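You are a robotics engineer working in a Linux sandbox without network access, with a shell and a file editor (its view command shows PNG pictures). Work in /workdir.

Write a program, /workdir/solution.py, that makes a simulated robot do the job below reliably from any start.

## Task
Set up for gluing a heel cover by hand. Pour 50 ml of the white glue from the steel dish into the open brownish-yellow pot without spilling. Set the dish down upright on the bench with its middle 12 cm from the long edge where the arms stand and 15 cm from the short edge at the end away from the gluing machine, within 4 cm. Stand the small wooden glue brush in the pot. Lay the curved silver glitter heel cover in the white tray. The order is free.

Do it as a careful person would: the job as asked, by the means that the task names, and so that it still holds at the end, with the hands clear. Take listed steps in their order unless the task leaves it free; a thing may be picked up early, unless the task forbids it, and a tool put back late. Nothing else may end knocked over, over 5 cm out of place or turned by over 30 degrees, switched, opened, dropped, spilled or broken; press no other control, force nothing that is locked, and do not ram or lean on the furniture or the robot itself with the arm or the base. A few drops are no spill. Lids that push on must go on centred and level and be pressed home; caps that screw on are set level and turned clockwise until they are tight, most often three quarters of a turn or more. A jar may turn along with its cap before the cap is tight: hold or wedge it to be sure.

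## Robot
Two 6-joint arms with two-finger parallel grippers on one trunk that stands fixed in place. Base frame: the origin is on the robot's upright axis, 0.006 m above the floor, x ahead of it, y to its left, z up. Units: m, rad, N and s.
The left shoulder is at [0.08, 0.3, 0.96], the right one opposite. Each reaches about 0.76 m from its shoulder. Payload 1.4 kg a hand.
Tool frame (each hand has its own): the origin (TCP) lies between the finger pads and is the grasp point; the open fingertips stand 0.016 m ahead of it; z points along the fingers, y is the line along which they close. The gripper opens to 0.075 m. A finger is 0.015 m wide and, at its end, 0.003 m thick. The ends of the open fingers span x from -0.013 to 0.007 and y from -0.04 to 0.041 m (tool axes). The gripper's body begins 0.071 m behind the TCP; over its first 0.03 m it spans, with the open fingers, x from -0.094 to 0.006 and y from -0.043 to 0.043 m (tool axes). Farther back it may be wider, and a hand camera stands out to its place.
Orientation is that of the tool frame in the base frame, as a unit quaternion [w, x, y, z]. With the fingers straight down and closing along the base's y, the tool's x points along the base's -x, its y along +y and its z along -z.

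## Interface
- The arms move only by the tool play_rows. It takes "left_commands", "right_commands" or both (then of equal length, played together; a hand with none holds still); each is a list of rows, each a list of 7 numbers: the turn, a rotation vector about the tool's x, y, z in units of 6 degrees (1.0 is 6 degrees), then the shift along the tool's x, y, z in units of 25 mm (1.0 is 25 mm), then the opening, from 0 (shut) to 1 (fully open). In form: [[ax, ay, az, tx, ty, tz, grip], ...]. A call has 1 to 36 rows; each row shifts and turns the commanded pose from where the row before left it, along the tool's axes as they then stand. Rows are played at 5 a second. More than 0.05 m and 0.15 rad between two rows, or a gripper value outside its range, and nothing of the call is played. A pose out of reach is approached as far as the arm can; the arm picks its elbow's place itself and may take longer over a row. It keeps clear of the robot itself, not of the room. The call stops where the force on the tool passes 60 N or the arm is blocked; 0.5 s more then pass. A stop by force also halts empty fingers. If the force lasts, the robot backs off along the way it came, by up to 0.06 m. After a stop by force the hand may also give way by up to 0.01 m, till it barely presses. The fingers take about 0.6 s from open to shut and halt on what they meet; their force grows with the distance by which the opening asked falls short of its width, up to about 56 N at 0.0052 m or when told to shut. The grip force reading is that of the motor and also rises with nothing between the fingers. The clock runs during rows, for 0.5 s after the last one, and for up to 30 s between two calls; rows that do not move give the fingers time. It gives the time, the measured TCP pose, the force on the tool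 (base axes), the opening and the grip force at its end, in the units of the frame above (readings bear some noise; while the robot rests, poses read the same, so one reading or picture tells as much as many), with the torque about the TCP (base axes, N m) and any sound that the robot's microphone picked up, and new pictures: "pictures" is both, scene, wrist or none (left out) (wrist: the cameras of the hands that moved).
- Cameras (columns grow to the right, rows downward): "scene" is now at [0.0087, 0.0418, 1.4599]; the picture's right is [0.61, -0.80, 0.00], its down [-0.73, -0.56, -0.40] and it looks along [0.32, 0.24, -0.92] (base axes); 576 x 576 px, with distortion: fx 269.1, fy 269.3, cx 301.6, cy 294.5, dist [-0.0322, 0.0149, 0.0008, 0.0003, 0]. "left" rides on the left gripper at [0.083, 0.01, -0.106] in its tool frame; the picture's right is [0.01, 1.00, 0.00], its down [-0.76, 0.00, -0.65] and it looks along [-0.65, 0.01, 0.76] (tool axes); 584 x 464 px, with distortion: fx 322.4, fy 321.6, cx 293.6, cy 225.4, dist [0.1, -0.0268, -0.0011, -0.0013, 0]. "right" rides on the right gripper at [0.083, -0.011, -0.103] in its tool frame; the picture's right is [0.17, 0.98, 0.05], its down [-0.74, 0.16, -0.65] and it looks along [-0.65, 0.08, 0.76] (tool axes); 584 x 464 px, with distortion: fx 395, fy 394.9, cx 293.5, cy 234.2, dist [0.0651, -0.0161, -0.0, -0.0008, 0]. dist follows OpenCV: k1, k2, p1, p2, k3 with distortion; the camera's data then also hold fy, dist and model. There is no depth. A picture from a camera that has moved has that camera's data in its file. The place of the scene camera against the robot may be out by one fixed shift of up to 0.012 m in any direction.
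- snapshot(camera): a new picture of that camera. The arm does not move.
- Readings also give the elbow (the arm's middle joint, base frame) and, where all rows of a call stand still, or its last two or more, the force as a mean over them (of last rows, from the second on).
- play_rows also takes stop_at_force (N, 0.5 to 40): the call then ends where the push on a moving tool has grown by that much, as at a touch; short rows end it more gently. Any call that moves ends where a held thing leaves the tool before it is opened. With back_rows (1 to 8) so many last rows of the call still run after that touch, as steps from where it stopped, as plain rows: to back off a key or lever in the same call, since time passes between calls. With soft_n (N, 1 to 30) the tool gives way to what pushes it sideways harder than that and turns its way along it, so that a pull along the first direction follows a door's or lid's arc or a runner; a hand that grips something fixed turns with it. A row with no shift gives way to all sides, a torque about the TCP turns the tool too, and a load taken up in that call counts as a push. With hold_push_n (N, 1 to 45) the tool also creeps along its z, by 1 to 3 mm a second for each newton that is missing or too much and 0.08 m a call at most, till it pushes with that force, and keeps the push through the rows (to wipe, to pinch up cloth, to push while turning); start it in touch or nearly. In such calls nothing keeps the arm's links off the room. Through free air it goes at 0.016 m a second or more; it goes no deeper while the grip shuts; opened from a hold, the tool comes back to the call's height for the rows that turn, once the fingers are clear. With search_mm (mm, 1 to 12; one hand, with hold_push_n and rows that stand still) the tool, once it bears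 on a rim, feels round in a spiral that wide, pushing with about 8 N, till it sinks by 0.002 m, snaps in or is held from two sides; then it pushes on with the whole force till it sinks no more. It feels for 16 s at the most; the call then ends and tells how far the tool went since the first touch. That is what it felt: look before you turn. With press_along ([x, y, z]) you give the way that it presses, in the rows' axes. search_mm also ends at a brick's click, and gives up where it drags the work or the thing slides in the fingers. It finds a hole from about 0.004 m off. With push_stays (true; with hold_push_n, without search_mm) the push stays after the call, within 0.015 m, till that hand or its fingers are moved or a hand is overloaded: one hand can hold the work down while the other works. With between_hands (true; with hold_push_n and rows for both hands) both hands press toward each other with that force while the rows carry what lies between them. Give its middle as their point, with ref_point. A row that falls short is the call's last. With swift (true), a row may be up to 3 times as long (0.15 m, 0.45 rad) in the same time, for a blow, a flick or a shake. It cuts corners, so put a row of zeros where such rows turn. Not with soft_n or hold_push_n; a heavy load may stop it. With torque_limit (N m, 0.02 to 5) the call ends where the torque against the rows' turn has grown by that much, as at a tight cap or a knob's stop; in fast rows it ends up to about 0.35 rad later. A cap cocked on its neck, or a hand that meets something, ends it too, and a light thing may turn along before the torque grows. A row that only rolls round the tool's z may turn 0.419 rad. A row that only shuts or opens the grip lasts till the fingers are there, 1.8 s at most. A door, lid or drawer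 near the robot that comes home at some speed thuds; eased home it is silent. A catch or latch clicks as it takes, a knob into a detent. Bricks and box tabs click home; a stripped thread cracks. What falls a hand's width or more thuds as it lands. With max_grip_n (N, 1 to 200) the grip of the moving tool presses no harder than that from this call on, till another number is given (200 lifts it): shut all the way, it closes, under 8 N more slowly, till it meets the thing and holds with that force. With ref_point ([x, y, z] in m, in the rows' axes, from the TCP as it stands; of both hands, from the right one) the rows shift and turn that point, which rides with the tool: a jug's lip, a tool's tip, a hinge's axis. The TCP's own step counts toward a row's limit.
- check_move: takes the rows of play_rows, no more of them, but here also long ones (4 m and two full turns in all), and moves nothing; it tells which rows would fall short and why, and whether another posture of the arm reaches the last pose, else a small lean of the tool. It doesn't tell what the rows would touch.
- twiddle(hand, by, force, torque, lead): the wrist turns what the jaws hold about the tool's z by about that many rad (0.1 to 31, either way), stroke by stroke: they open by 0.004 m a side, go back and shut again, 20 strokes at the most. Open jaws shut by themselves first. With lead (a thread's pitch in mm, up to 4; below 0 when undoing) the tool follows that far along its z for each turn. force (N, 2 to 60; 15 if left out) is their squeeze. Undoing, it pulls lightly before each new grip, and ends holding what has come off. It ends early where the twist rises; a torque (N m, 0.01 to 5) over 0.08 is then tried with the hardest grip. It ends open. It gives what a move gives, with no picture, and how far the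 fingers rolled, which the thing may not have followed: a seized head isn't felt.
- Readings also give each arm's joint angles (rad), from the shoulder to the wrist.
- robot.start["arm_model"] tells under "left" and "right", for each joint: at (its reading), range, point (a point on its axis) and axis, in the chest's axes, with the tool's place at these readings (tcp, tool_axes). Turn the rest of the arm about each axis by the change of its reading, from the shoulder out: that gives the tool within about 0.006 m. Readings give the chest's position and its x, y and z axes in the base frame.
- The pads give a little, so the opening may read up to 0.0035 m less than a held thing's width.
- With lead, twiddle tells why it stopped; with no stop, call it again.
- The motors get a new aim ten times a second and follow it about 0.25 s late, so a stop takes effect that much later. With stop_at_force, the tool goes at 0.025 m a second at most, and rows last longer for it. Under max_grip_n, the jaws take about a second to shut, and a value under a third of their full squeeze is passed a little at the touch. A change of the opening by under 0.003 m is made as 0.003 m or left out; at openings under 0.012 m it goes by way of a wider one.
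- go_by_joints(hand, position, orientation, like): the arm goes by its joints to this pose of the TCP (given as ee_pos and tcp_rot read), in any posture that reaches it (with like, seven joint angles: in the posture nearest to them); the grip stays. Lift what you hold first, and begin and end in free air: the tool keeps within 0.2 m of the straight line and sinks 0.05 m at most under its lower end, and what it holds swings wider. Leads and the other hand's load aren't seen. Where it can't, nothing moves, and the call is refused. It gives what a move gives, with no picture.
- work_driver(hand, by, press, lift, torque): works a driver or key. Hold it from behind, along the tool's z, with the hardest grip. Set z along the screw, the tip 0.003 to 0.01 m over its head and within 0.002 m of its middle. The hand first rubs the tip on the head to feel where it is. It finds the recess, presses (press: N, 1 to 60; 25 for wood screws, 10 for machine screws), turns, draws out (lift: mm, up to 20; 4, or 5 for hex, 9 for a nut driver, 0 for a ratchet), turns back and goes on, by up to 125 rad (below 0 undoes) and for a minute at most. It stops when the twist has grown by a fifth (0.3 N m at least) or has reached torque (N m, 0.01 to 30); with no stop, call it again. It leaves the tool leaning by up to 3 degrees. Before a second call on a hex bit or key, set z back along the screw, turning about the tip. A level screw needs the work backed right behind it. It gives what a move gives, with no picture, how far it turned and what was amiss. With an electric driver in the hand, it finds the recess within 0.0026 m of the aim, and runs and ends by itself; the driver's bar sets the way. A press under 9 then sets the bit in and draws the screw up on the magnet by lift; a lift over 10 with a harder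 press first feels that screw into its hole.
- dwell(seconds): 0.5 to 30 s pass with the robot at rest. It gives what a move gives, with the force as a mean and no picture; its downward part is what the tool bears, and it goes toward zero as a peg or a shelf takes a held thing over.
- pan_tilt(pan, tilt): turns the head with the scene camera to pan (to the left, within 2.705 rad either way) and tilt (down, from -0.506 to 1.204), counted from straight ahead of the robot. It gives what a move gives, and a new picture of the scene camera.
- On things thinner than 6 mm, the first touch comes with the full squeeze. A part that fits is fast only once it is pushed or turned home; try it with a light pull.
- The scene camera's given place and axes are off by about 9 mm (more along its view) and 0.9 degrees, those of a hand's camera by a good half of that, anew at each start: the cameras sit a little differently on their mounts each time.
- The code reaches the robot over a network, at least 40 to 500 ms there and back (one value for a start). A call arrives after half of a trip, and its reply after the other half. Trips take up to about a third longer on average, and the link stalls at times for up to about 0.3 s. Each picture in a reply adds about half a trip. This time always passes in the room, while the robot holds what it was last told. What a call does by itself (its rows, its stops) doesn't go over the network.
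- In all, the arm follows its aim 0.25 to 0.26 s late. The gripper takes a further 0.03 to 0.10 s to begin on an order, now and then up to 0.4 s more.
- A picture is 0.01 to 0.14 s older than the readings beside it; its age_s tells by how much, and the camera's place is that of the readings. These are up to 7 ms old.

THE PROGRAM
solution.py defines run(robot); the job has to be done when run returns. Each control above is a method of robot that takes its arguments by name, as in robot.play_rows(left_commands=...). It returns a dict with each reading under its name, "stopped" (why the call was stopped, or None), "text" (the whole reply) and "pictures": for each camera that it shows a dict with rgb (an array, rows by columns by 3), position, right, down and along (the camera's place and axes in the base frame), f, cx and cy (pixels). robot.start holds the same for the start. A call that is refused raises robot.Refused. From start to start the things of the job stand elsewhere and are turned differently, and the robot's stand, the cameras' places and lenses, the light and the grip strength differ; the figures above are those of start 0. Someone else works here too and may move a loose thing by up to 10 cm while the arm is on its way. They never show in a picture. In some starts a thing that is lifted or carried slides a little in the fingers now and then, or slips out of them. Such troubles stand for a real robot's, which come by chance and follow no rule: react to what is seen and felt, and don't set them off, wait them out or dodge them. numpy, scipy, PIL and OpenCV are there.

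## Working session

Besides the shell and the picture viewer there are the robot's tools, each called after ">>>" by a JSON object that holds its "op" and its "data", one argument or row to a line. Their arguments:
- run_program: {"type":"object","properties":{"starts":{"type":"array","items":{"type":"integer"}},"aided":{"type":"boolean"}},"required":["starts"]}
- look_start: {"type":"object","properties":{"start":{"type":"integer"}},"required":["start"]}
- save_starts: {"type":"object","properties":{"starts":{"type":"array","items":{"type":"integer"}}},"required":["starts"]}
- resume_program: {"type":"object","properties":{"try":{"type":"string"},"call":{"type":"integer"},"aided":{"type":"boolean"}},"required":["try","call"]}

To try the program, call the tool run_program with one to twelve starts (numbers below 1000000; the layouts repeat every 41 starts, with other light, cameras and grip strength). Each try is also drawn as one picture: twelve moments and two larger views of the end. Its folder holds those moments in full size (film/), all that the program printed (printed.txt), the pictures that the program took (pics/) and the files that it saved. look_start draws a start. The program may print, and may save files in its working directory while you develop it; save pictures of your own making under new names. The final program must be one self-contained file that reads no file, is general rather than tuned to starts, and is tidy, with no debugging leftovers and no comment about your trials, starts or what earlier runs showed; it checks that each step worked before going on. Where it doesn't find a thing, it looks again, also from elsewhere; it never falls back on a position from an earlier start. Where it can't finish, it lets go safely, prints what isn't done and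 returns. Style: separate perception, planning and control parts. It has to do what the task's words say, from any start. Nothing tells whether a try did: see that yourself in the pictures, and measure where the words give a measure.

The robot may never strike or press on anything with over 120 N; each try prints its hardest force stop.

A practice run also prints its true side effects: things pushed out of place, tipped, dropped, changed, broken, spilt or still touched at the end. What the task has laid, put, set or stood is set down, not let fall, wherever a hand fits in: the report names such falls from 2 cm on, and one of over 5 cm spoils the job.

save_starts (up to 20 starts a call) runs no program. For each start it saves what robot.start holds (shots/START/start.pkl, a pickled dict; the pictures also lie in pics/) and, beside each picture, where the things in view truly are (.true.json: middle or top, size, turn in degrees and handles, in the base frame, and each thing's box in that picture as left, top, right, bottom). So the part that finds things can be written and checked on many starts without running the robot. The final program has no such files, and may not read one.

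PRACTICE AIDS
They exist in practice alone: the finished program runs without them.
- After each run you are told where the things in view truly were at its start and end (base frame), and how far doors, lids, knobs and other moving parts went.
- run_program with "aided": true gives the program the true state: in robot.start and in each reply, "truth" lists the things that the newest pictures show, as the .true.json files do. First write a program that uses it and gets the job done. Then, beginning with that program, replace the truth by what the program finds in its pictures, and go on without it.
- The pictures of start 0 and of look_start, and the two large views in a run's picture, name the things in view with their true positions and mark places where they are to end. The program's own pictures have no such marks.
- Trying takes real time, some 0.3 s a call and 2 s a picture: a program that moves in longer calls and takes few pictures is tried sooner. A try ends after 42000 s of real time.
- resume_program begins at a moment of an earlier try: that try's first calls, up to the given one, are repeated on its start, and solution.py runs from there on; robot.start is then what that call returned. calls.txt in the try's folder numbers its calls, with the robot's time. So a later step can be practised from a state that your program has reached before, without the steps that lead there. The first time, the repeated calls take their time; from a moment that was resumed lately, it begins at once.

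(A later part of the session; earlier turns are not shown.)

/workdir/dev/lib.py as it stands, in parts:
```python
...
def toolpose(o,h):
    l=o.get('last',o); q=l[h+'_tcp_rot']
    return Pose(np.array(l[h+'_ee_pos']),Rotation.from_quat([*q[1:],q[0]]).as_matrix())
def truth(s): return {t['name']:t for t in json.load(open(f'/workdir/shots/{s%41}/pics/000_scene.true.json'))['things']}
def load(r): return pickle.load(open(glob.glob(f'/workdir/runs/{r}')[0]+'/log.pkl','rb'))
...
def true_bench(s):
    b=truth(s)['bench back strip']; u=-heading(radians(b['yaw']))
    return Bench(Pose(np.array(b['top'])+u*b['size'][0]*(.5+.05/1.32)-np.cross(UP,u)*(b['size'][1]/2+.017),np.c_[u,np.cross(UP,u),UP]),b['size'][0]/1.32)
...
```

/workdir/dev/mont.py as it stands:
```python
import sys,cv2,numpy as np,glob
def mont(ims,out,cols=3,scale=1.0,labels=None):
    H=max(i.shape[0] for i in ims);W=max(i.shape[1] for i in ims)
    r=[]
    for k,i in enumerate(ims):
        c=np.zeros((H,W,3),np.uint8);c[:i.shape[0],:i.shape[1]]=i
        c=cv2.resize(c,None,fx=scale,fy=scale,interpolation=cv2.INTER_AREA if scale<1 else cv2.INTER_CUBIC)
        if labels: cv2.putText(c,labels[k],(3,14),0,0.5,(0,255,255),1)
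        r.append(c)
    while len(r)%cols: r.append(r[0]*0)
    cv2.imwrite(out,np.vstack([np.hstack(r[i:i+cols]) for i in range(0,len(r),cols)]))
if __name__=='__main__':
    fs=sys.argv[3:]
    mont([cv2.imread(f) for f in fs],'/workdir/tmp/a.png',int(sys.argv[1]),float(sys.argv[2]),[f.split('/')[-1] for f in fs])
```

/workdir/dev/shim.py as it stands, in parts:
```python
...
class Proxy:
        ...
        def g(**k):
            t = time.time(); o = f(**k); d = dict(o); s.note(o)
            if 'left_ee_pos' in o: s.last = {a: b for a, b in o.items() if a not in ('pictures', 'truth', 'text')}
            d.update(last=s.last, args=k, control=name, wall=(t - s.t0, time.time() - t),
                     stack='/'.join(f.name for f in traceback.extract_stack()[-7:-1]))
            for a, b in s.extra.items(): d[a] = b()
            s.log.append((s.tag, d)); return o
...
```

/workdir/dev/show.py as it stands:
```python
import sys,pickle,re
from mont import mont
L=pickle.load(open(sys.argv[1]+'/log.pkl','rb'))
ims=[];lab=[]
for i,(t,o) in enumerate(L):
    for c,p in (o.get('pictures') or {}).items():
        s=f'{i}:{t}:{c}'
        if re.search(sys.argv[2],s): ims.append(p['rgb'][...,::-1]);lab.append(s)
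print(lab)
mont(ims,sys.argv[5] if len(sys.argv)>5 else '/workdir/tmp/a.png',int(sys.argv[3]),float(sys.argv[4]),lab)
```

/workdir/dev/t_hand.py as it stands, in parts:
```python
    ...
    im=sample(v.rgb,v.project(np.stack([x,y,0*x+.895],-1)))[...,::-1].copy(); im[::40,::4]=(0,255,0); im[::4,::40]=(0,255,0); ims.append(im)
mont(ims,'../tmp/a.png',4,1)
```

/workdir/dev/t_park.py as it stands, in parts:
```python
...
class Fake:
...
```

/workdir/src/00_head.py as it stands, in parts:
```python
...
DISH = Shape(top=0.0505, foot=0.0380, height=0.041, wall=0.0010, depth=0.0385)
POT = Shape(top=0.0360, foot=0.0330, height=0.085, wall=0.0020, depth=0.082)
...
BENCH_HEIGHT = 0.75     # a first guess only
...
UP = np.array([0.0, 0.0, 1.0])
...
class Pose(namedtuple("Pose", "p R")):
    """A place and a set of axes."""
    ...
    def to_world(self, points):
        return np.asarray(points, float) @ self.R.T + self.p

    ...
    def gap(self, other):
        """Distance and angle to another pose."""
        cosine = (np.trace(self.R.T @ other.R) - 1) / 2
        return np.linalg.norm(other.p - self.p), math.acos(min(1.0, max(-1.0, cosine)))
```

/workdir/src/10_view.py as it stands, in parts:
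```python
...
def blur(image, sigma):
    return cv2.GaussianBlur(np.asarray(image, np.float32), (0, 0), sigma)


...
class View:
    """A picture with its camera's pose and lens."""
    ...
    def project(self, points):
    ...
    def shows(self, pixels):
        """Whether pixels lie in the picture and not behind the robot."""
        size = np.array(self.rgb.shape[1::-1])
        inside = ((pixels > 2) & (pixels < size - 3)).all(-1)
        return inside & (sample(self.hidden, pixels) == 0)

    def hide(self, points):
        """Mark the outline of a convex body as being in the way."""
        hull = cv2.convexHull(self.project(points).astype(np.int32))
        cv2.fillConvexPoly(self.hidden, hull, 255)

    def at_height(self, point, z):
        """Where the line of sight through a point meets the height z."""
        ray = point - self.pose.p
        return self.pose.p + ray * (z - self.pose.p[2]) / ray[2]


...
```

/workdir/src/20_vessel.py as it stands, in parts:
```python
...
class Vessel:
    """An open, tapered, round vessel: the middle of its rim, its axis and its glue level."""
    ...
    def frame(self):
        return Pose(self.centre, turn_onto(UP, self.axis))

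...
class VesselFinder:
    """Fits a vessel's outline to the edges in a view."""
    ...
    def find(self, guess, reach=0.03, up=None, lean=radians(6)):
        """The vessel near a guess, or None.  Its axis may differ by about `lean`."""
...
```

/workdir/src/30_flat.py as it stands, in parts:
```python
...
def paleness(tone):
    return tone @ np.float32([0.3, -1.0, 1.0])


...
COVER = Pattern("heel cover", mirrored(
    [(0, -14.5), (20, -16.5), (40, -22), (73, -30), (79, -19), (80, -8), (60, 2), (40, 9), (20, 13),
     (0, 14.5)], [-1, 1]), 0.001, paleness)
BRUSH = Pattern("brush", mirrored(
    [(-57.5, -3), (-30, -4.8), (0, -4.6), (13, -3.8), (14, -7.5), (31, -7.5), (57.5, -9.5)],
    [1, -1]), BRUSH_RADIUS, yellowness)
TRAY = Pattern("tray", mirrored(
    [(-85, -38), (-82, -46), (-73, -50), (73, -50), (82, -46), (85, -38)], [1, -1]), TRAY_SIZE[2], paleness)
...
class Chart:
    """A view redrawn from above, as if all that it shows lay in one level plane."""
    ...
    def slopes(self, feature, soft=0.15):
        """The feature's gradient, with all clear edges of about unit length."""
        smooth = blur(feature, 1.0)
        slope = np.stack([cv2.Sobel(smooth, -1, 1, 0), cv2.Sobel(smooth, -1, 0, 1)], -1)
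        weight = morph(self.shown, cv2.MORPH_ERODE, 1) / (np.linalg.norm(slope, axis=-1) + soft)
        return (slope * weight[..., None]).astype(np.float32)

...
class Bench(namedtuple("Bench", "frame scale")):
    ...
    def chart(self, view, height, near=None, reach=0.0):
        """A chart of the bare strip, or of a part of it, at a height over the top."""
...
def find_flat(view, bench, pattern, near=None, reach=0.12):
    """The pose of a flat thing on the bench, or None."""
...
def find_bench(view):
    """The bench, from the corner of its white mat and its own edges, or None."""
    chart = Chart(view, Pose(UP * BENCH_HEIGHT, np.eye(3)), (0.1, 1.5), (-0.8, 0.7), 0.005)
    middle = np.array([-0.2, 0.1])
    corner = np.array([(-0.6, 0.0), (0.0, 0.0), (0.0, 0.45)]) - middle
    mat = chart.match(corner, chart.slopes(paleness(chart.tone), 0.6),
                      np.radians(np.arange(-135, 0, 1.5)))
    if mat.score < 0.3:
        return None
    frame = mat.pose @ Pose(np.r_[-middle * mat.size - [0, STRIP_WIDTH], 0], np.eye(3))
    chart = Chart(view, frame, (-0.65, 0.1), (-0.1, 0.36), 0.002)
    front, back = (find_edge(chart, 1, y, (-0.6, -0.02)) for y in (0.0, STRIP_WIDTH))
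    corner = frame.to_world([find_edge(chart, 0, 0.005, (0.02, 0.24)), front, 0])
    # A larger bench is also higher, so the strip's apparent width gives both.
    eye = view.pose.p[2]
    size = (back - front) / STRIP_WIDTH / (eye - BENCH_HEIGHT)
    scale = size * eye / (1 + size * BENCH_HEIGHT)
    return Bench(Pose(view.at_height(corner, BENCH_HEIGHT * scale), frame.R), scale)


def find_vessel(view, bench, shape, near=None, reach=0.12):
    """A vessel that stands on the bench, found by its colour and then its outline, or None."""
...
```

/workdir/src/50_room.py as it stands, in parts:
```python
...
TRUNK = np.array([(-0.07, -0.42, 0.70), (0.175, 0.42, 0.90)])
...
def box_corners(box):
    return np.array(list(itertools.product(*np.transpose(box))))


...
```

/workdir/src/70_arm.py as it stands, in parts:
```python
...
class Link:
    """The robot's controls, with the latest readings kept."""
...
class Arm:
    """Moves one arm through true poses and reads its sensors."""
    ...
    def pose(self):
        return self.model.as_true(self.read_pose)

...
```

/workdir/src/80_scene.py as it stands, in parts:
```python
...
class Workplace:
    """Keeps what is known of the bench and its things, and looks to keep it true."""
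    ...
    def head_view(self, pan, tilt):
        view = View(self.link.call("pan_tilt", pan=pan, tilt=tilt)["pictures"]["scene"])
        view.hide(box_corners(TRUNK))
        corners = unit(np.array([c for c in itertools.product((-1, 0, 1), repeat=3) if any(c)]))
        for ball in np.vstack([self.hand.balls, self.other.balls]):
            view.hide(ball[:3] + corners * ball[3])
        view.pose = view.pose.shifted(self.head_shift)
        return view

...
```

>>> {"op": "run_program", "data": {
  "starts": [1,26],
  "aided": true
}}

```text
start 1: the program ran to its end; ended at 142 s after 87 calls; force stops 0; side effects: none; picture: runs/007_start1/film.png
truly, at the start (base frame, m): steel glue dish middle [0.553, -0.242, 0.747], turned 141.0 degrees; yellow glue pot middle [0.503, -0.096, 0.769], turned 34.0 degrees; bench back strip top [0.274, 0.111, 0.727], turned 132.0 degrees; glue brush middle [0.429, -0.171, 0.732], turned -91.0 degrees; long glitter heel cover middle [0.373, -0.012, 0.728], its own corners [[0.406, 0.009, 0.728], [0.383, 0.06, 0.728], [0.321, -0.063, 0.728], [0.376, -0.051, 0.728]], 100% lying open; white work tray middle [0.274, 0.119, 0.742], turned 146.0 degrees; small shoe heel middle [0.467, 0.137, 0.736], turned -51.0 degrees; rubber stamp middle [0.42, 0.255, 0.767], turned 95.0 degrees; glued block of batch cards middle [0.328, 0.312, 0.732], turned 134.0 degrees; batch card middle [0.327, 0.318, 0.736], turned 141.0 degrees; large shoe heel middle [0.529, 0.062, 0.735], turned 135.0 degrees; large shoe heel middle [0.498, 0.242, 0.739], turned -3.0 degrees; medium shoe heel middle [0.577, 0.102, 0.738], turned -73.0 degrees; medium shoe heel middle [0.581, 0.03, 0.734], turned 154.0 degrees
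truly, at the end (base frame, m): steel glue dish middle [0.553, -0.242, 0.747], turned 141.0 degrees; yellow glue pot middle [0.484, -0.004, 0.769], turned 34.0 degrees; bench back strip top [0.274, 0.111, 0.727], turned 132.0 degrees; glue brush middle [0.494, -0.064, 0.777], turned -93.0 degrees; long glitter heel cover middle [0.399, 0.042, 0.728], its own corners [[0.434, 0.06, 0.728], [0.415, 0.113, 0.728], [0.344, -0.004, 0.728], [0.399, 0.003, 0.728]], 100% lying open; white work tray middle [0.274, 0.119, 0.742], turned 146.0 degrees; tally sheet middle [0.417, 0.417, 0.74], its own corners [[0.525, 0.422, 0.74], [0.448, 0.521, 0.74], [0.309, 0.411, 0.74], [0.386, 0.313, 0.739]], 100% lying open; yellow pull ring middle [0.341, 0.477, 0.73], turned 140.0 degrees; batch card middle [0.327, 0.318, 0.736], turned 141.0 degrees; tally book middle [0.43, 0.426, 0.734], turned 128.0 degrees; glued block of batch cards middle [0.328, 0.312, 0.732], turned 134.0 degrees; glue pot lid middle [0.344, 0.545, 0.732], turned 132.0 degrees; rubber stamp middle [0.42, 0.255, 0.767], turned 95.0 degrees; wooden mallet middle [0.263, 0.597, 0.78], turned -167.0 degrees; tangle of rubber bands middle [0.216, 0.596, 0.746], turned 147.0 degrees; tangle of rubber bands middle [0.248, 0.646, 0.746], turned 147.0 degrees
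9.8  0. ] 1.006 0.82
slack 0.29 clear 2.3 pitch 0.17
  over lag [0.9 0.7 0.3] [-0.7 -0.3 -0. ] z 29.3 F [0.3, 0.8, 1.9] g 30.4 0.1
  press lag [ 1.4  0.2 15.8] [-0.7 -0.  -0. ] z 12.8 F [-2.0, -1.4, 6.9] g 30.4 0.1
  pinch lag [ 1.5  0.5 15.5] [-1.   0.2 -0. ] z 12.5 F [-1.7, -1.1, 7.4] g 0.0 43.9
  lift lag [ -4.8  -3.3 -14.7] [0.8 0.8 0. ] z 112.3 F [5.7, 4.1, -1.6] g 0.0 44.3
  cover [0.387, 0.019, 0.728] 0.728 1.0 [0.728, 0.728, 0.728, 0.728]
heel cover [ 5.3 12.3  0. ] 1.005 0.82
slack 0.25 clear 2.3 pitch 0.17
  over lag [-0.2  1.7  1.1] [-0.8 -0.2 -0.5] z 30.1 F [-0.2, 0.2, 3.0] g 55.1 0.0
  press lag [ 0.4  2.1 25.8] [-0.6 -0.  -0.5] z 12.8 F [-5.1, -4.0, 11.3] g 55.1 0.7
  pinch lag [ 1.5  3.3 25. ] [-1.1  0.6 -0.4] z 12.0 F [-3.6, -3.5, 10.5] g 0.0 42.7
  lift lag [ -5.   -2.7 -15.1] [ 1.1  0.9 -0.1] z 111.9 F [0.0, -0.7, -2.6] g 0.0 41.9
  cover [0.399, 0.042, 0.728] 0.728 1.0 [0.728, 0.728, 0.728, 0.728]
pot [ 7.2 -3.  -2.7] [-0.0031  0.0083  1.    ] 0.81
brush [ 1.6 -0.1 -0. ] 1.003 0.82
brush 4 -0.33 0 0.0 [ 0.0148  0.9744 -0.2241]
  over lag [0.5 1.5 0.6] [-0.8  0.1 -0.4] z 29.6 F [-0.2, 0.5, 2.1] g 29.7 0.1
  down lag [1.2 1.1 0. ] [-0.7 -0.  -0.3] z 10.0 F [0.4, 0.3, 0.3] g 29.7 0.0
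  down lag [1.1 1.1 4.5] [-0.7 -0.  -0.3] z 9.5 F [-1.3, -0.5, 4.6] g 29.7 0.8
  grip lag [-2.2  1.5  4.4] [ 0.1  0.3 -0.3] z 9.4 F [-3.7, -1.5, 5.4] g 6.3 56.9
{'name': 'glue brush', 'centre': [0.422, -0.173, 0.803], 'size': [0.113, 0.019, 0.01], 'yaw': -90.0, 'tilt': 1, 'foot_top_z': [0.798, 0.809]}
{'name': 'glue brush', 'centre': [0.479, -0.093, 0.878], 'size': [0.113, 0.019, 0.01], 'yaw': -51.0, 'tilt': 77, 'foot_top_z': [0.822, 0.935]}
  in lag [-0.1 -0.3  1.3] [-0.  -0.9  0.1] z 99.3 F [-2.7, 0.4, 2.0] g 6.3 56.9
{'name': 'glue brush', 'centre': [0.48, -0.093, 0.791], 'size': [0.113, 0.019, 0.01], 'yaw': -51.0, 'tilt': 77, 'foot_top_z': [0.735, 0.848]}
{'name': 'glue brush', 'centre': [0.494, -0.064, 0.777], 'size': [0.113, 0.019, 0.01], 'yaw': -93.0, 'tilt': 57, 'foot_top_z': [0.726, 0.827]} [0.484, -0.004, 0.769]
  before lag [-2.2  0.9 -9.1] [ 0.5 -0.8  1.2] z 117.9 F [-0.7, 1.2, -2.3] g 30.4 0.1
  joints lag [-0.3  0.4  0.2] [ 0.   0.1 -0.1] z 118.1 F [1.0, -0.3, -0.6] g 30.4 0.0
  up lag [ 0.1  0.6 -5. ] [-0.  -0.1  0.4] z 142.9 F [2.0, -1.0, -1.6] g 30.4 0.0
  down lag [-0.7  0.5  4. ] [0.1 0.  0.1] z 121.9 F [-4.2, 1.2, 2.7] g 30.4 0.0
  rest lag [ 4.1  1.  -4.1] [-0.4  0.6  0.1] z 286.3 F [4.0, -3.3, 1.1] g 30.4 0.0
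wall 168 clock 141.5 calls 88

start 26: the program ran to its end; ended at 28 s after 9 calls; force stops 0; side effects: none; picture: runs/007_start26/film.png
truly, at the start (base frame, m): steel glue dish middle [0.66, -0.123, 0.776], turned 136.0 degrees; yellow glue pot middle [0.531, -0.036, 0.799], turned -5.0 degrees; bench back strip top [0.3, 0.149, 0.755], turned 136.0 degrees; glue brush middle [0.556, -0.202, 0.76], turned -176.0 degrees; long glitter heel cover middle [0.412, 0.029, 0.756], its own corners [[0.445, 0.053, 0.756], [0.417, 0.104, 0.756], [0.362, -0.027, 0.756], [0.418, -0.011, 0.756]], 100% lying open; white work tray middle [0.236, 0.244, 0.771], turned -123.0 degrees; rubber stamp middle [0.424, 0.249, 0.797], turned 136.0 degrees; batch card middle [0.339, 0.368, 0.765], turned 145.0 degrees; glued block of batch cards middle [0.34, 0.361, 0.761], turned 138.0 degrees; large shoe heel middle [0.509, 0.322, 0.768], turned 83.0 degrees; tally sheet middle [0.425, 0.476, 0.769], its own corners [[0.537, 0.49, 0.768], [0.449, 0.586, 0.768], [0.313, 0.463, 0.769], [0.401, 0.366, 0.768]], 100% lying open; small shoe heel middle [0.529, 0.169, 0.765], turned -17.0 degrees; tally book middle [0.437, 0.487, 0.763], turned 132.0 degrees; medium shoe heel middle [0.625, 0.263, 0.767], turned -144.0 degrees; large shoe heel middle [0.568, 0.118, 0.763], turned 139.0 degrees; medium shoe heel middle [0.653, 0.394, 0.767], turned -54.0 degrees
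truly, at the end (base frame, m): steel glue dish middle [0.66, -0.123, 0.776], turned 136.0 degrees; yellow glue pot middle [0.531, -0.036, 0.799], turned -5.0 degrees; bench back strip top [0.3, 0.149, 0.755], turned 136.0 degrees; glue brush middle [0.556, -0.202, 0.76], turned -176.0 degrees; long glitter heel cover middle [0.412, 0.029, 0.756], its own corners [[0.445, 0.053, 0.756], [0.417, 0.104, 0.756], [0.362, -0.027, 0.756], [0.418, -0.011, 0.756]], 100% lying open; white work tray middle [0.236, 0.244, 0.771], turned -123.0 degrees; small shoe heel middle [0.691, -0.02, 0.765], turned 12.0 degrees; medium shoe heel middle [0.761, -0.11, 0.766], turned 143.0 degrees; small shoe heel middle [0.687, 0.066, 0.765], turned -106.0 degrees; batch card middle [0.339, 0.368, 0.765], turned 145.0 degrees; medium shoe heel middle [0.624, 0.088, 0.762], turned 158.0 degrees; glued block of batch cards middle [0.34, 0.361, 0.761], turned 138.0 degrees; tally sheet middle [0.425, 0.476, 0.769], its own corners [[0.537, 0.49, 0.768], [0.449, 0.586, 0.768], [0.313, 0.463, 0.769], [0.401, 0.366, 0.768]], 100% lying open; tally book middle [0.437, 0.487, 0.763], turned 132.0 degrees; yellow pull ring middle [0.342, 0.533, 0.758], turned 144.0 degrees; large shoe heel middle [0.568, 0.118, 0.763], turned 139.0 degrees
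scale head 0.998 wrist 1.0255 true 1.0197 droop [-1.3 -2.   0. ] shift []
Traceback (most recent call last):
  File "solution.py", line 1121, in run
    try: go(r)
         ~~^^^
  File "solution.py", line 1143, in go
    w.places[POT].centre += w.head_shift
    ~~~~~~~~^^^^^
KeyError: Shape(top=0.036, foot=0.033, height=0.085, wall=0.002, depth=0.082)
wall 36 clock 27.7 calls 10
```

```bash
cd /workdir/dev && head -14 ../runs/007_start1/printed.txt; python show.py ../runs/007_start1 '(press|pinch|lift|pot|bover|brush):' 5 0.55
```

```text
scale head 0.99 wrist 0.9736 true 0.9826 droop [0.6 4.2 0. ] shift [[-2.7 -1.4  0.8]
 [-2.4 -1.6  0.4]]
head shift [-15.2 -35.2 -12.8] dish err [-4.7 -5.8  2.9]
tray [ 9.9 -8.8 -0.2] 0.98 0.83
heel cover [ 6.2 -1.4 -0. ] 1.005 0.83
slack 0.36 clear 2.3 pitch 0.17
  over lag [-0.5  0.1 -0.3] [-0.5 -0.3 -0.3] z 28.7 F [-0.5, 1.0, 0.7] g 44.9 0.0
  press lag [0.1 0.7 8.4] [-0.5 -0.4 -0.3] z 13.4 F [-0.1, 0.6, 5.3] g 44.9 0.8
  pinch lag [-0.7 -0.9  8. ] [-0.3  0.  -0.4] z 13.0 F [1.2, -0.1, 4.0] g 0.0 44.1
  lift lag [ -5.3  -3.6 -13.6] [ 0.9  0.6 -0.3] z 113.4 F [0.2, 0.8, -1.6] g 0.0 44.0
  cover [0.382, 0.007, 0.728] 0.728 1.0 [0.728, 0.728, 0.728, 0.728]
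heel cover [ 8.4 19.8  0. ] 1.006 0.82
slack 0.29 clear 2.3 pitch 0.17
  over lag [0.9 0.7 0.3] [-0.7 -0.3 -0. ] z 29.3 F [0.3, 0.8, 1.9] g 30.4 0.1
['16:press:right', '23:pinch:right', '25:lift:right', '32:press:right', '37:pinch:right', '39:lift:right', '46:press:right', '54:pinch:right', '56:lift:right', '58:pot:right', '60:brush:right', '64:brush:right', '68:brush:right', '70:blift:right', '76:bover:right', '78:bover:right', '80:bover:right', '82:bover:right']
```

View /workdir/tmp/a.png

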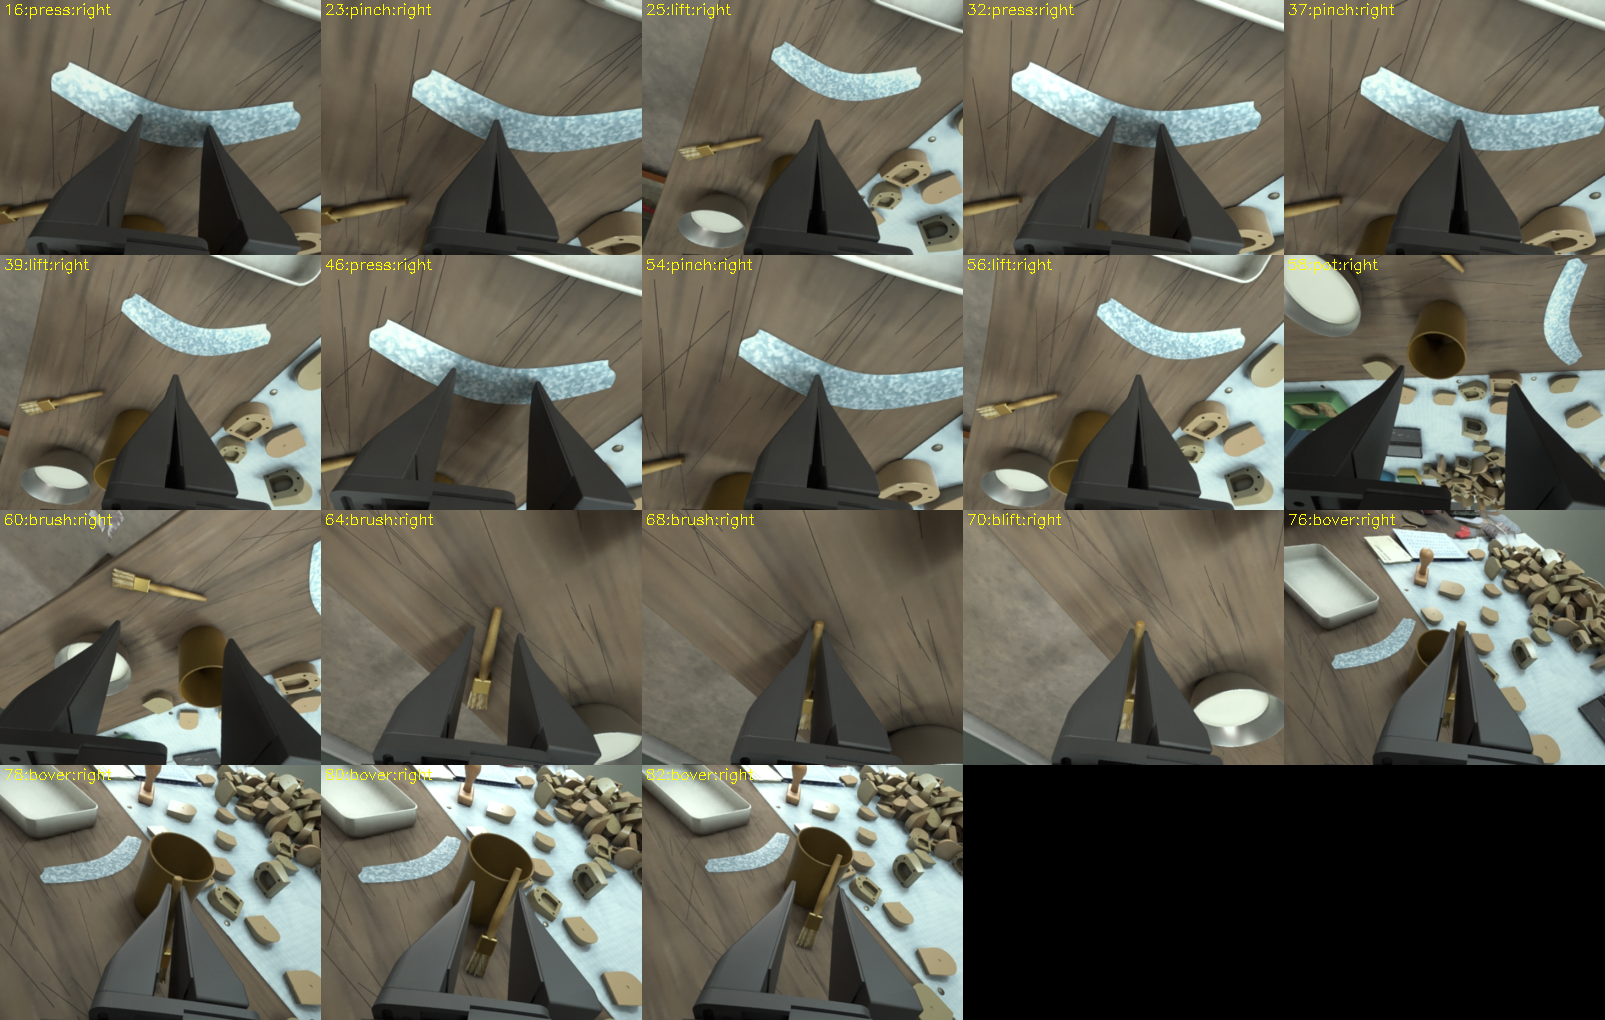

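```bash
cd /workdir/dev && python - <<'E' | sed 's/  */ /g'
from lib import *
L=load('007*t1')
for i,(t,o) in enumerate(L):
    if 'right_ee_pos' not in o: continue
    P=toolpose(o,'right')
    if 13<=i<=54: print(i,t,round(o['right_grip_width'],4),round(P.p[2],4),'F',(np.array(o['right_ft_force'])@P.R).round(1),'M',(np.array(o['right_moment'])@P.R).round(2))
for i,(t,o) in enumerate(L):
    p=[x['centre'] for x in o.get('truth') or [] if x['name']=='yellow glue pot']
    if 68<=i<=77: print(i,t,o['last']['clock'],toolpose(o,'right').p,p,o['wall'])
E
```

```text
13 cover 0.0449 0.7656 F [-0.3 -0.5 -1.4] M [0.05 0.02 0.02]
14 cover 0.0449 0.7584 F [ 0.9 0.6 -0.7] M [0.03 0.03 0.05]
15 cover 0.0449 0.7431 F [ 0.6 0.2 -5.3] M [ 0.1 -0.11 0.07]
17 press 0.037 0.7431 F [ 1.3 -0.3 -4.7] M [ 0.03 -0.03 0.02]
18 press 0.029 0.743 F [ 1.7 -1.2 -4.7] M [ 0.09 -0.1 0.07]
19 press 0.0211 0.7426 F [ 2.1 -3.7 -5.5] M [ 0.03 -0.06 0.04]
20 press 0.0132 0.7426 F [ 2.4 -4. -5.2] M [ 0.04 -0.02 0.05]
21 press 0.0046 0.7427 F [-0.8 0.4 -5.7] M [-0.04 -0.17 0.06]
22 press 0.0 0.7427 F [-0.9 0.3 -4.1] M [ 0.05 -0.04 0.05]
24 pinch 0.0 0.8431 F [0.1 0.9 1.5] M [-0.02 -0.01 0.02]
26 cover 0.0749 0.866 F [ 1.4 -4.1 2. ] M [-0.06 -0.01 -0.03]
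28 cover 0.0304 0.7933 F [-2.6 5.6 -0.8] M [0.06 0.03 0.09]
29 cover 0.0304 0.7658 F [ 1.6 -1.8 -1.7] M [0.04 0. 0.01]
30 cover 0.0304 0.759 F [ 0.2 0.7 -1.9] M [0.03 0.04 0.08]
31 cover 0.0304 0.7425 F [ 1.3 -2.5 -6.7] M [ 0.14 -0.1 0.08]
33 press 0.0224 0.7424 F [ 4.3 -8.8 -8.4] M [-0.03 -0.08 -0.02]
34 press 0.0145 0.7425 F [ 2.6 -5.3 -6.5] M [ 0.05 -0.06 0.03]
35 press 0.0069 0.7424 F [ 0.9 -3.9 -6.6] M [ 0. -0.03 0.06]
36 press 0.0 0.7422 F [ 1.3 -2.1 -7.3] M [-0.03 -0.07 0.02]
38 pinch 0.0 0.842 F [-3. 6.5 0.9] M [-0.06 0.03 -0.03]
40 cover 0.0749 0.8636 F [ 0.4 -3.3 1.8] M [-0.02 -0. -0.07]
42 cover 0.0551 0.7929 F [-0.2 2.2 -1.8] M [0.06 0.06 0.01]
43 cover 0.0551 0.7651 F [ 0.6 0.4 -1. ] M [ 0.02 0.08 -0.02]
44 cover 0.0551 0.7598 F [ 0.4 -0.1 -3. ] M [0.03 0.03 0.03]
45 cover 0.0551 0.7425 F [ 2.7 -6.7 -10.9] M [ 0.15 -0.17 0.02]
47 press 0.0472 0.7424 F [ 1.3 -2.5 -10.6] M [ 0.18 -0.13 0.07]
48 press 0.0393 0.7425 F [ 1.3 -2. -11.1] M [ 0.19 -0.11 0.06]
49 press 0.0314 0.7424 F [ 1.8 -2.5 -11.2] M [ 0.15 -0.16 0.07]
50 press 0.0238 0.7423 F [ 0.5 -2.4 -10.8] M [ 0.11 -0.18 0.06]
51 press 0.0149 0.7422 F [ 0.8 -3.5 -11. ] M [ 0.04 -0.15 0.07]
52 press 0.0059 0.7419 F [ 2.3 -6.1 -9.9] M [-0.04 -0.14 0.04]
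53 press 0.0 0.7417 F [ 1.8 -5.3 -10.2] M [-0.01 -0.18 -0. ]
68 brush 111.2 [ 0.4297 -0.1385 0.7391] [[0.484, -0.005, 0.769]] (136.75613522529602, 1.216893196105957)
69 brush 113.9 [ 0.4253 -0.1395 0.8108] [[0.484, -0.005, 0.769]] (137.97536635398865, 2.5191619396209717)
70 blift 113.9 [ 0.4253 -0.1395 0.8108] [[0.484, -0.005, 0.769]] (140.49471497535706, 0.8601408004760742)
71 blift 117.8 [ 0.4869 -0.0943 0.9403] [[0.484, -0.005, 0.769]] (141.3943338394165, 3.7608561515808105)
72 blift 119.3 [ 0.4871 -0.0944 0.9214] [[0.484, -0.005, 0.769]] (145.15652751922607, 1.710843801498413)
73 blift 120.6 [ 0.4867 -0.0965 0.9154] [[0.484, -0.005, 0.769]] (146.8685758113861, 1.2191197872161865)
74 blift 122.0 [ 0.4867 -0.0963 0.9156] [[0.484, -0.005, 0.769]] (148.08889603614807, 1.2725987434387207)
75 blift 123.3 [ 0.4872 -0.0964 0.916 ] [[0.484, -0.005, 0.769]] (149.3626880645752, 1.294567346572876)
76 bover 123.3 [ 0.4872 -0.0964 0.916 ] [[0.484, -0.005, 0.769]] (150.65744066238403, 0.9098269939422607)
77 bover 126.8 [ 0.4876 -0.0966 0.829 ] [[0.484, -0.005, 0.769]] (151.57002544403076, 3.1039388179779053)
```

```bash
cd /workdir/dev && python - <<'E' | sed 's/  */ /g'
from lib import *
L=load('007*t1')
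for i,(t,o) in enumerate(L):
    p=[x['centre'] for x in o.get('truth') or [] if x['name']=='yellow glue pot']
    if 56<=i<=68: print(i,t,o['control'],o['last']['clock'],toolpose(o,'right').p,o['last']['right_grip_width'],p)
L=load('007*t26'); ims=[]
for i,(t,o) in enumerate(L):
    for c,p in (o.get('pictures') or {}).items():
        if i: ims.append(p['rgb'][...,::-1])
v=View(L[3][1]['pictures']['scene']); v.hide(box_corners(TRUNK)); b=find_bench(v); T=truth(26)
x=VesselFinder(v).find(Vessel(POT,b.scale,T['yellow glue pot']['centre']+UP*.043),.03); print(x.centre,x.support,b.z,(x.centre[2]-x.height-b.z)/(v.pose.p[2]-b.z))
mont(ims,'../tmp/a.png',3,.8)
E
```

```text
56 lift snapshot 91.3 [ 0.3921 -0.001 0.8416] 0.0 [[0.503, -0.096, 0.769]]
57 pot play_rows 94.9 [ 0.4403 -0.1148 0.9183] 0.0749 [[0.503, -0.096, 0.769]]
58 pot snapshot 94.9 [ 0.4403 -0.1148 0.9183] 0.0749 [[0.503, -0.096, 0.769]]
59 brush play_rows 97.9 [ 0.4125 -0.1648 0.8686] 0.0749 [[0.503, -0.096, 0.769]]
60 brush snapshot 97.9 [ 0.4125 -0.1648 0.8686] 0.0749 [[0.503, -0.096, 0.769]]
61 brush play_rows 102.8 [ 0.4319 -0.1386 0.7984] 0.0297 [[0.488, -0.025, 0.769]]
62 brush play_rows 104.2 [ 0.4333 -0.1387 0.764 ] 0.0297 [[0.484, -0.005, 0.769]]
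63 brush play_rows 105.6 [ 0.4324 -0.1385 0.7593] 0.0297 [[0.484, -0.005, 0.769]]
64 brush snapshot 105.6 [ 0.4324 -0.1385 0.7593] 0.0297 [[0.484, -0.005, 0.769]]
65 brush play_rows 108.2 [ 0.4331 -0.1389 0.7397] 0.0297 [[0.484, -0.005, 0.769]]
66 brush play_rows 109.5 [ 0.433 -0.1389 0.7392] 0.0297 [[0.484, -0.005, 0.769]]
67 brush play_rows 111.2 [ 0.4297 -0.1385 0.7391] 0.0063 [[0.484, -0.005, 0.769]]
68 brush snapshot 111.2 [ 0.4297 -0.1385 0.7391] 0.0063 [[0.484, -0.005, 0.769]]
[ 0.5267 -0.0389 0.8571] 1.0 0.748472890427968 0.032931927089668925
```

View /workdir/tmp/a.png

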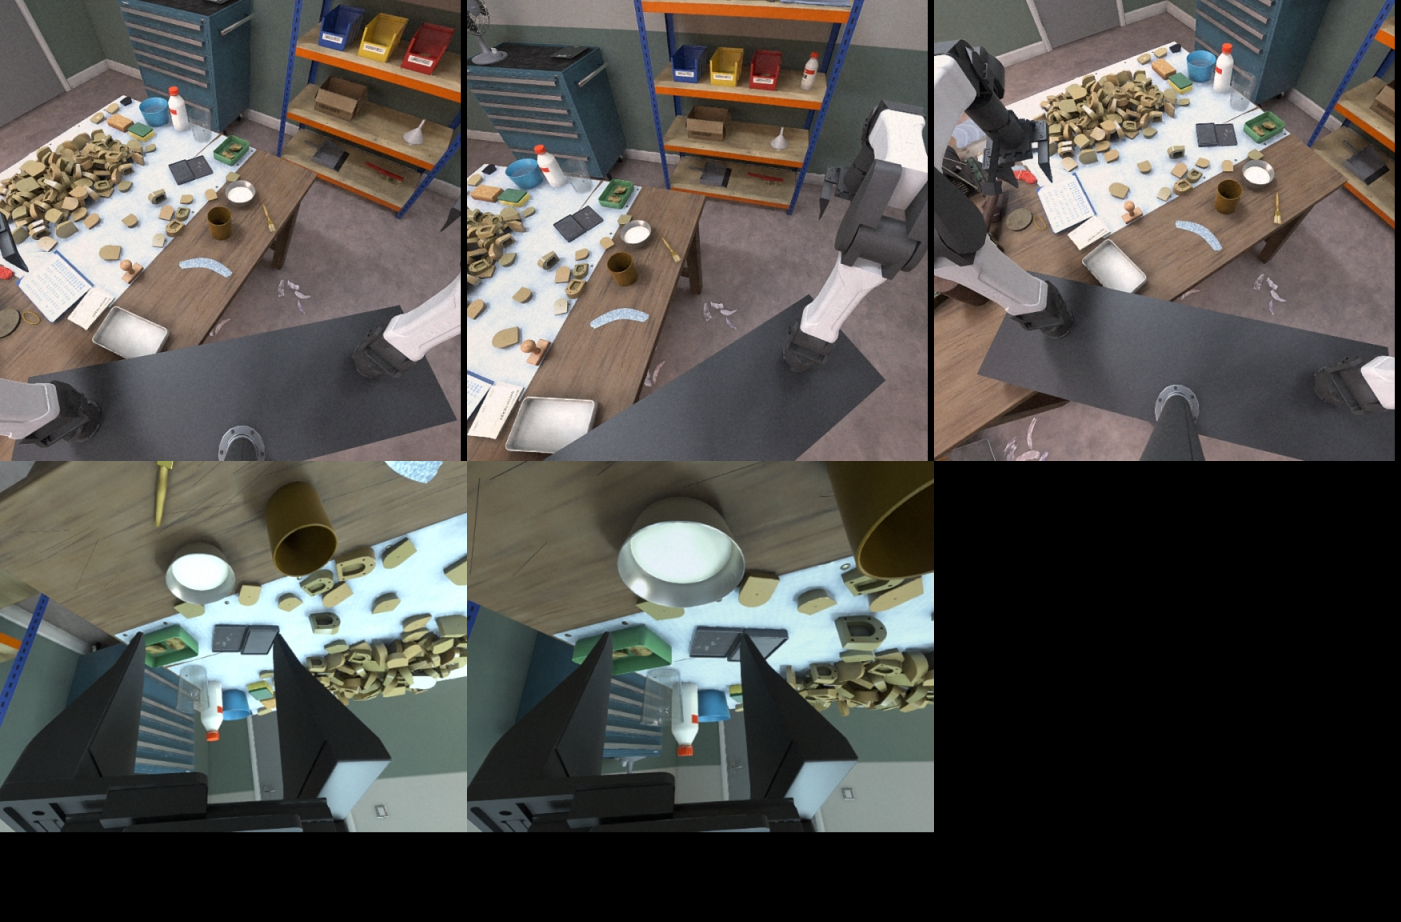

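```bash
cd /workdir/dev && python - <<'E' | sed 's/  */ /g'
from lib import *
L=load('007*t26'); 
v=View(L[3][1]['pictures']['scene']); v.hide(box_corners(TRUNK)); b=find_bench(v); T=truth(26)
x=find_vessel(v,b,POT); print(x and x.centre)
ch=b.chart(v,.05); bare = ch.shown & (ch.y > 0) & (ch.y < b.strip) & (ch.x < 0); w=np.median(ch.tone[bare],0); print(w)
d=np.linalg.norm(ch.points-T['yellow glue pot']['centre'],axis=-1)<.025; print(np.percentile(ch.tone[d]-w,[10,50,90],axis=0))
from t_park import Fake
r=Fake(L[0][1]); link=Link(r); h=Arm(link,'right'); l=Arm(link,'left'); wp=Workplace(link,h,l); r.pan_tilt=lambda **k:L[3][1]
v=wp.head_view(0,0); cv2.imwrite('../tmp/a.png',(v.rgb[...,::-1]*(1-v.hidden[...,None]/400)).astype(np.uint8))
E
```

```text
None
[ 4.7561 0.108 -0.0067]Traceback (most recent call last):
  File "<stdin>", line 6, in <module>
    return _quantile_unchecked(
        a, q, axis, out, overwrite_input, method, keepdims, weights)
    return _ureduce(a,
                    func=_quantile_ureduce_func,
    ...<5 lines>...
                    overwrite_input=overwrite_input,
                    method=method)
    r = func(a, **kwargs)
    result = _quantile(arr,
                       quantiles=q,
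    ...<2 lines>...
                       out=out,
                       weights=wgt)
    slices_having_nans = np.isnan(arr[-1, ...])
                                  ~~~^^^^^^^^^
IndexError: index -1 is out of bounds for axis 0 with size 0
```

View /workdir/tmp/a.png

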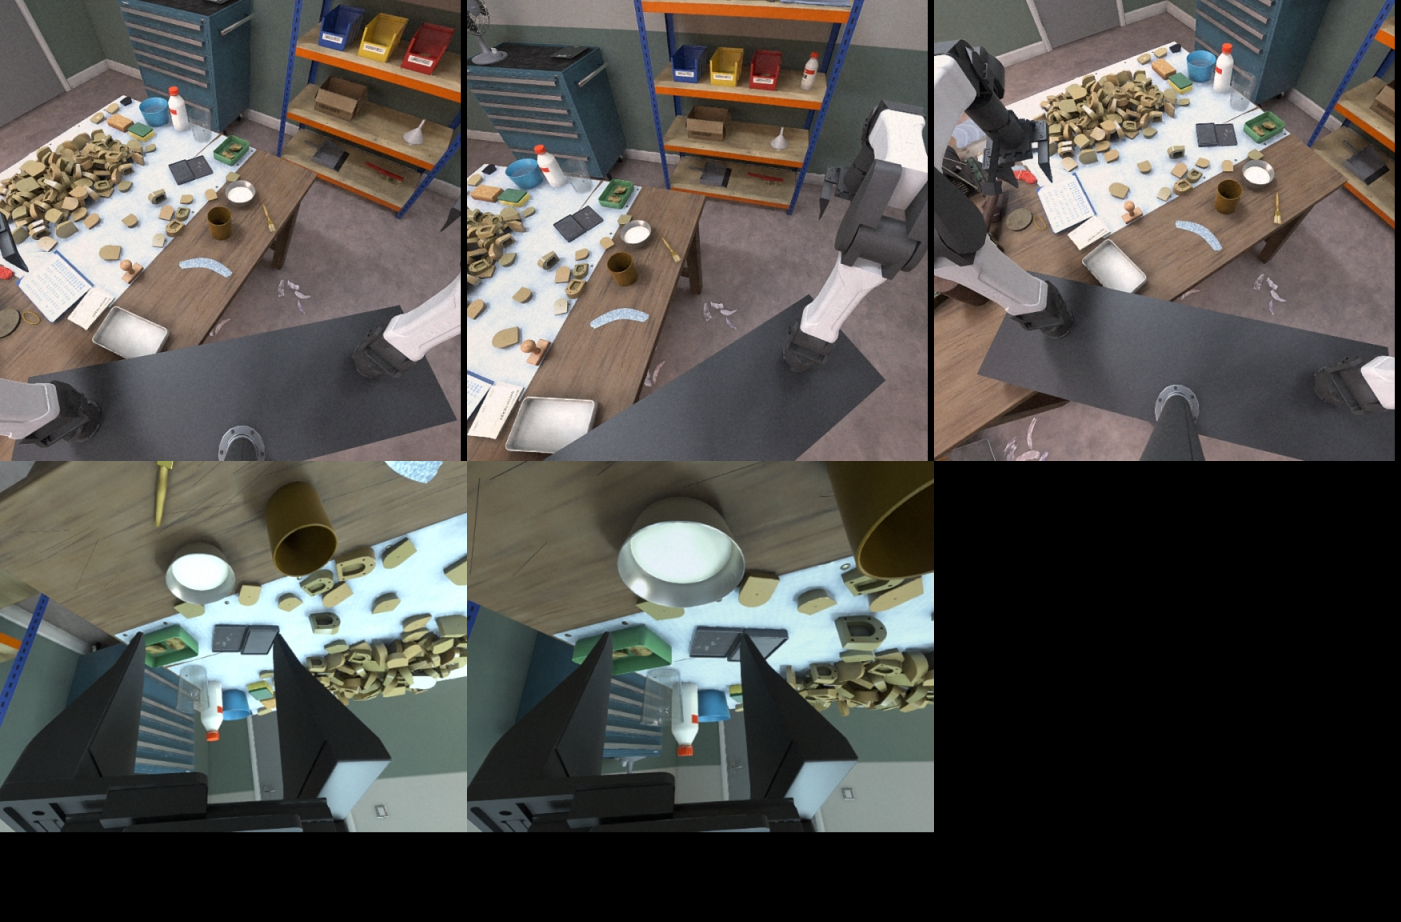

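```bash
cd /workdir/dev && python - <<'E' | sed 's/  */ /g'
from lib import *
L=load('007*t26'); 
v=View(L[3][1]['pictures']['scene']); v.hide(box_corners(TRUNK)); b=find_bench(v); print(b,true_bench(26))
ch = Chart(v, Pose(UP * BENCH_HEIGHT, np.eye(3)), (0.1, 1.5), (-0.8, 0.7), 0.005)
f=paleness(ch.tone); g=lambda f:cv2.cvtColor(np.clip((f-np.median(f))*160+100,0,255).astype(np.uint8),cv2.COLOR_GRAY2BGR)
mont([g(f),g(ch.tone[...,0]),g(ch.tone[...,0]+np.minimum(ch.tone[...,1:].min(-1),0))],'../tmp/a.png',3,1.5)
E
```

```text
Bench(frame=Pose(p=array([ 0.3001, -0.5284, 0.7485]), R=array([[-0.7133, 0.7008, 0. ],
 [-0.7008, -0.7133, 0. ],
 [ 0. , 0. , 1. ]])), scale=np.float64(0.9979638539039574)) Bench(frame=Pose(p=array([ 0.7277, -0.4503, 0.755 ]), R=array([[ 0.7193, 0.6947, 0. ],
 [-0.6947, 0.7193, 0. ],
 [-0. , -0. , 1. ]])), scale=1.0196969696969698)
```

```bash
cd /workdir && python - <<'E'
p='src/30_flat.py'; s=open(p).read()
s=s.replace('''chart.slopes(paleness(chart.tone), 0.6),
                      np.radians(np.arange(-135, 0, 1.5)))''','''chart.slopes(white, 0.8), np.radians(np.arange(-135, 0, 1.5)),
                      blur(white, 12) > 0.15)''')
s=s.replace('''    middle = np.array([-0.2, 0.1])
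''','''    usual, bright = np.percentile(chart.tone[chart.shown, 0], [40, 97])
    white = np.clip(((chart.tone[..., 0] - usual) / (bright - usual) - 0.3) * 2, 0, 1) * chart.shown
    middle = np.array([-0.2, 0.1])
''')
open(p,'w').write(s)
E
cat > dev/t_scene.py <<'E'
from lib import *
def views():
    for d in sorted(glob.glob('/workdir/runs/*/log.pkl')):
        s=int(d.split('start')[1].split('/')[0]); L=pickle.load(open(d,'rb'))
        o=[o for t,o in L if t in('scene','survey') and 'scene' in (o.get('pictures') or {})]
        if o: yield d.split('/')[3],s,o[0]['pictures']['scene']
    if len(sys.argv)>1:
      for s in range(40): yield 'shot',s,pickle.load(open(f'../shots/{s}/start.pkl','rb'))['pictures']['scene']
for n,s,p in views():
    T=truth(s); tb=true_bench(s); v=View(p); v.hide(box_corners(TRUNK))
    if not v.shows(v.project(tb.frame.to_world([(0,0,0),(0,.4,0)]))).all(): continue
    b=find_bench(v)
    if b is None: print(n,s,'none'); continue
    def err(p,q): return (v.at_height(p,q[2])-q)[:2]
    out=f'{n} {s} s {b.scale/tb.scale:.3f} yaw {np.degrees(b.frame.gap(tb.frame)[1]):.1f}'; e0=err(b.frame.p,tb.frame.p)
    for sh,nm in ((DISH,'steel glue dish'),(POT,'yellow glue pot')):
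        x=find_vessel(v,b,sh); out+=f' {nm[-4:]} '+(f"{((err(x.centre,T[nm]['centre']+UP*x.height/2)-e0)*1000).round()} {x.support:.2f}" if x else 'NONE')
    for pat,nm in ((COVER,'long glitter heel cover'),(BRUSH,'glue brush'),(TRAY,'white work tray')):
        f=find_flat(v,b,pat); out+=f" {nm[-5:]} {np.linalg.norm(err(f.pose.p,T[nm]['centre'])-e0)*1000:.0f} {f.score:.2f}"
    print(out)
E
cd dev; python t_scene.py all | sed 's/  */ /g'
```

```text
005_start0 0 s 0.998 yaw 0.6 dish [ 2. -0.] 0.97 pot [ 1. -1.] 1.00 cover 12 0.83 brush 3 0.66 tray 12 0.72
005_start21 21 s 1.002 yaw 0.6 dish [ 2. -5.] 0.97 pot [-0. -9.] 0.90 cover 18 0.84 brush 403 0.77 tray 14 0.81
005_start9 9 s 1.014 yaw 1.1 dish [-5. 4.] 1.00 pot [-12. 5.] 0.88 cover 5 0.83 brush 9 0.70 tray 12 0.75
007_start1 1 s 1.001 yaw 0.5 dish [-244. 541.] 0.59 pot [-7. -3.] 1.00 cover 9 0.82 brush 4 0.66 tray 3 0.79
007_start26 26 s 0.994 yaw 0.0 dish [-9. -1.] 0.97 pot [-11. 1.] 1.00 cover 2 0.82 brush 10 0.69 tray 5 0.83
shot 1 s 0.997 yaw 0.1 dish [-158. -6.] 0.63 pot NONE cover 355 0.55 brush 564 0.58 tray 323 0.54
shot 2 s 0.999 yaw 1.2 dish [ 6. -1.] 0.98 pot [ 8. -2.] 1.00 cover 22 0.84 brush 13 0.67 tray 25 0.82
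shot 3 s 0.994 yaw 1.0 dish [-13. -3.] 1.00 pot [-18. -4.] 1.00 cover 12 0.83 brush 14 0.68 tray 13 0.84
shot 6 s 1.006 yaw 0.7 dish [4. 6.] 0.99 pot [4. 7.] 0.99 cover 12 0.83 brush 9 0.66 tray 15 0.83
shot 10 s 1.025 yaw 1.0 dish [-15. 15.] 0.99 pot [-21. 22.] 0.94 cover 29 0.83 brush 33 0.69 tray 42 0.82
shot 13 s 1.035 yaw 4.7 dish NONE pot NONE cover 413 0.53 brush 669 0.57 tray 270 0.41
shot 16 s 1.010 yaw 0.4 dish [ 3. -5.] 1.00 pot [ 5. -6.] 1.00 cover 17 0.85 brush 8 0.64 tray 676 0.49
shot 20 s 0.989 yaw 0.9 dish [ 10. -21.] 0.95 pot [ 19. -27.] 1.00 cover 44 0.85 brush 31 0.74 tray 41 0.82
shot 22 s 0.988 yaw 0.7 dish [ 11. -225.] 0.93 pot [ 10. -228.] 0.97 cover 241 0.79 brush 225 0.68 tray 233 0.81
shot 25 s 0.999 yaw 0.9 dish [ 9. -10.] 0.99 pot [ 13. -12.] 0.94 cover 30 0.83 brush 17 0.71 tray 30 0.83
shot 27 s 1.006 yaw 1.5 dish [12. -2.] 0.99 pot [17. -6.] 0.98 cover 28 0.85 brush 16 0.68 tray 30 0.81
shot 28 s 0.994 yaw 0.6 dish [ 18. -162.] 0.96 pot [ 18. -162.] 1.00 cover 173 0.77 brush 165 0.70 tray 162 0.81
shot 37 s 1.003 yaw 0.2 dish [-1. -1.] 0.99 pot [-4. -0.] 0.95 cover 8 0.84 brush 1 0.68 tray 5 0.85
shot 38 s 0.995 yaw 0.0 dish [ 3. -5.] 0.97 pot [ 3. -8.] 0.98 cover 20 0.84 brush 11 0.67 tray 18 0.81
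shot 39 s 1.026 yaw 2.9 dish NONE pot NONE cover 504 0.63 brush 682 0.57 tray 383 0.44
```

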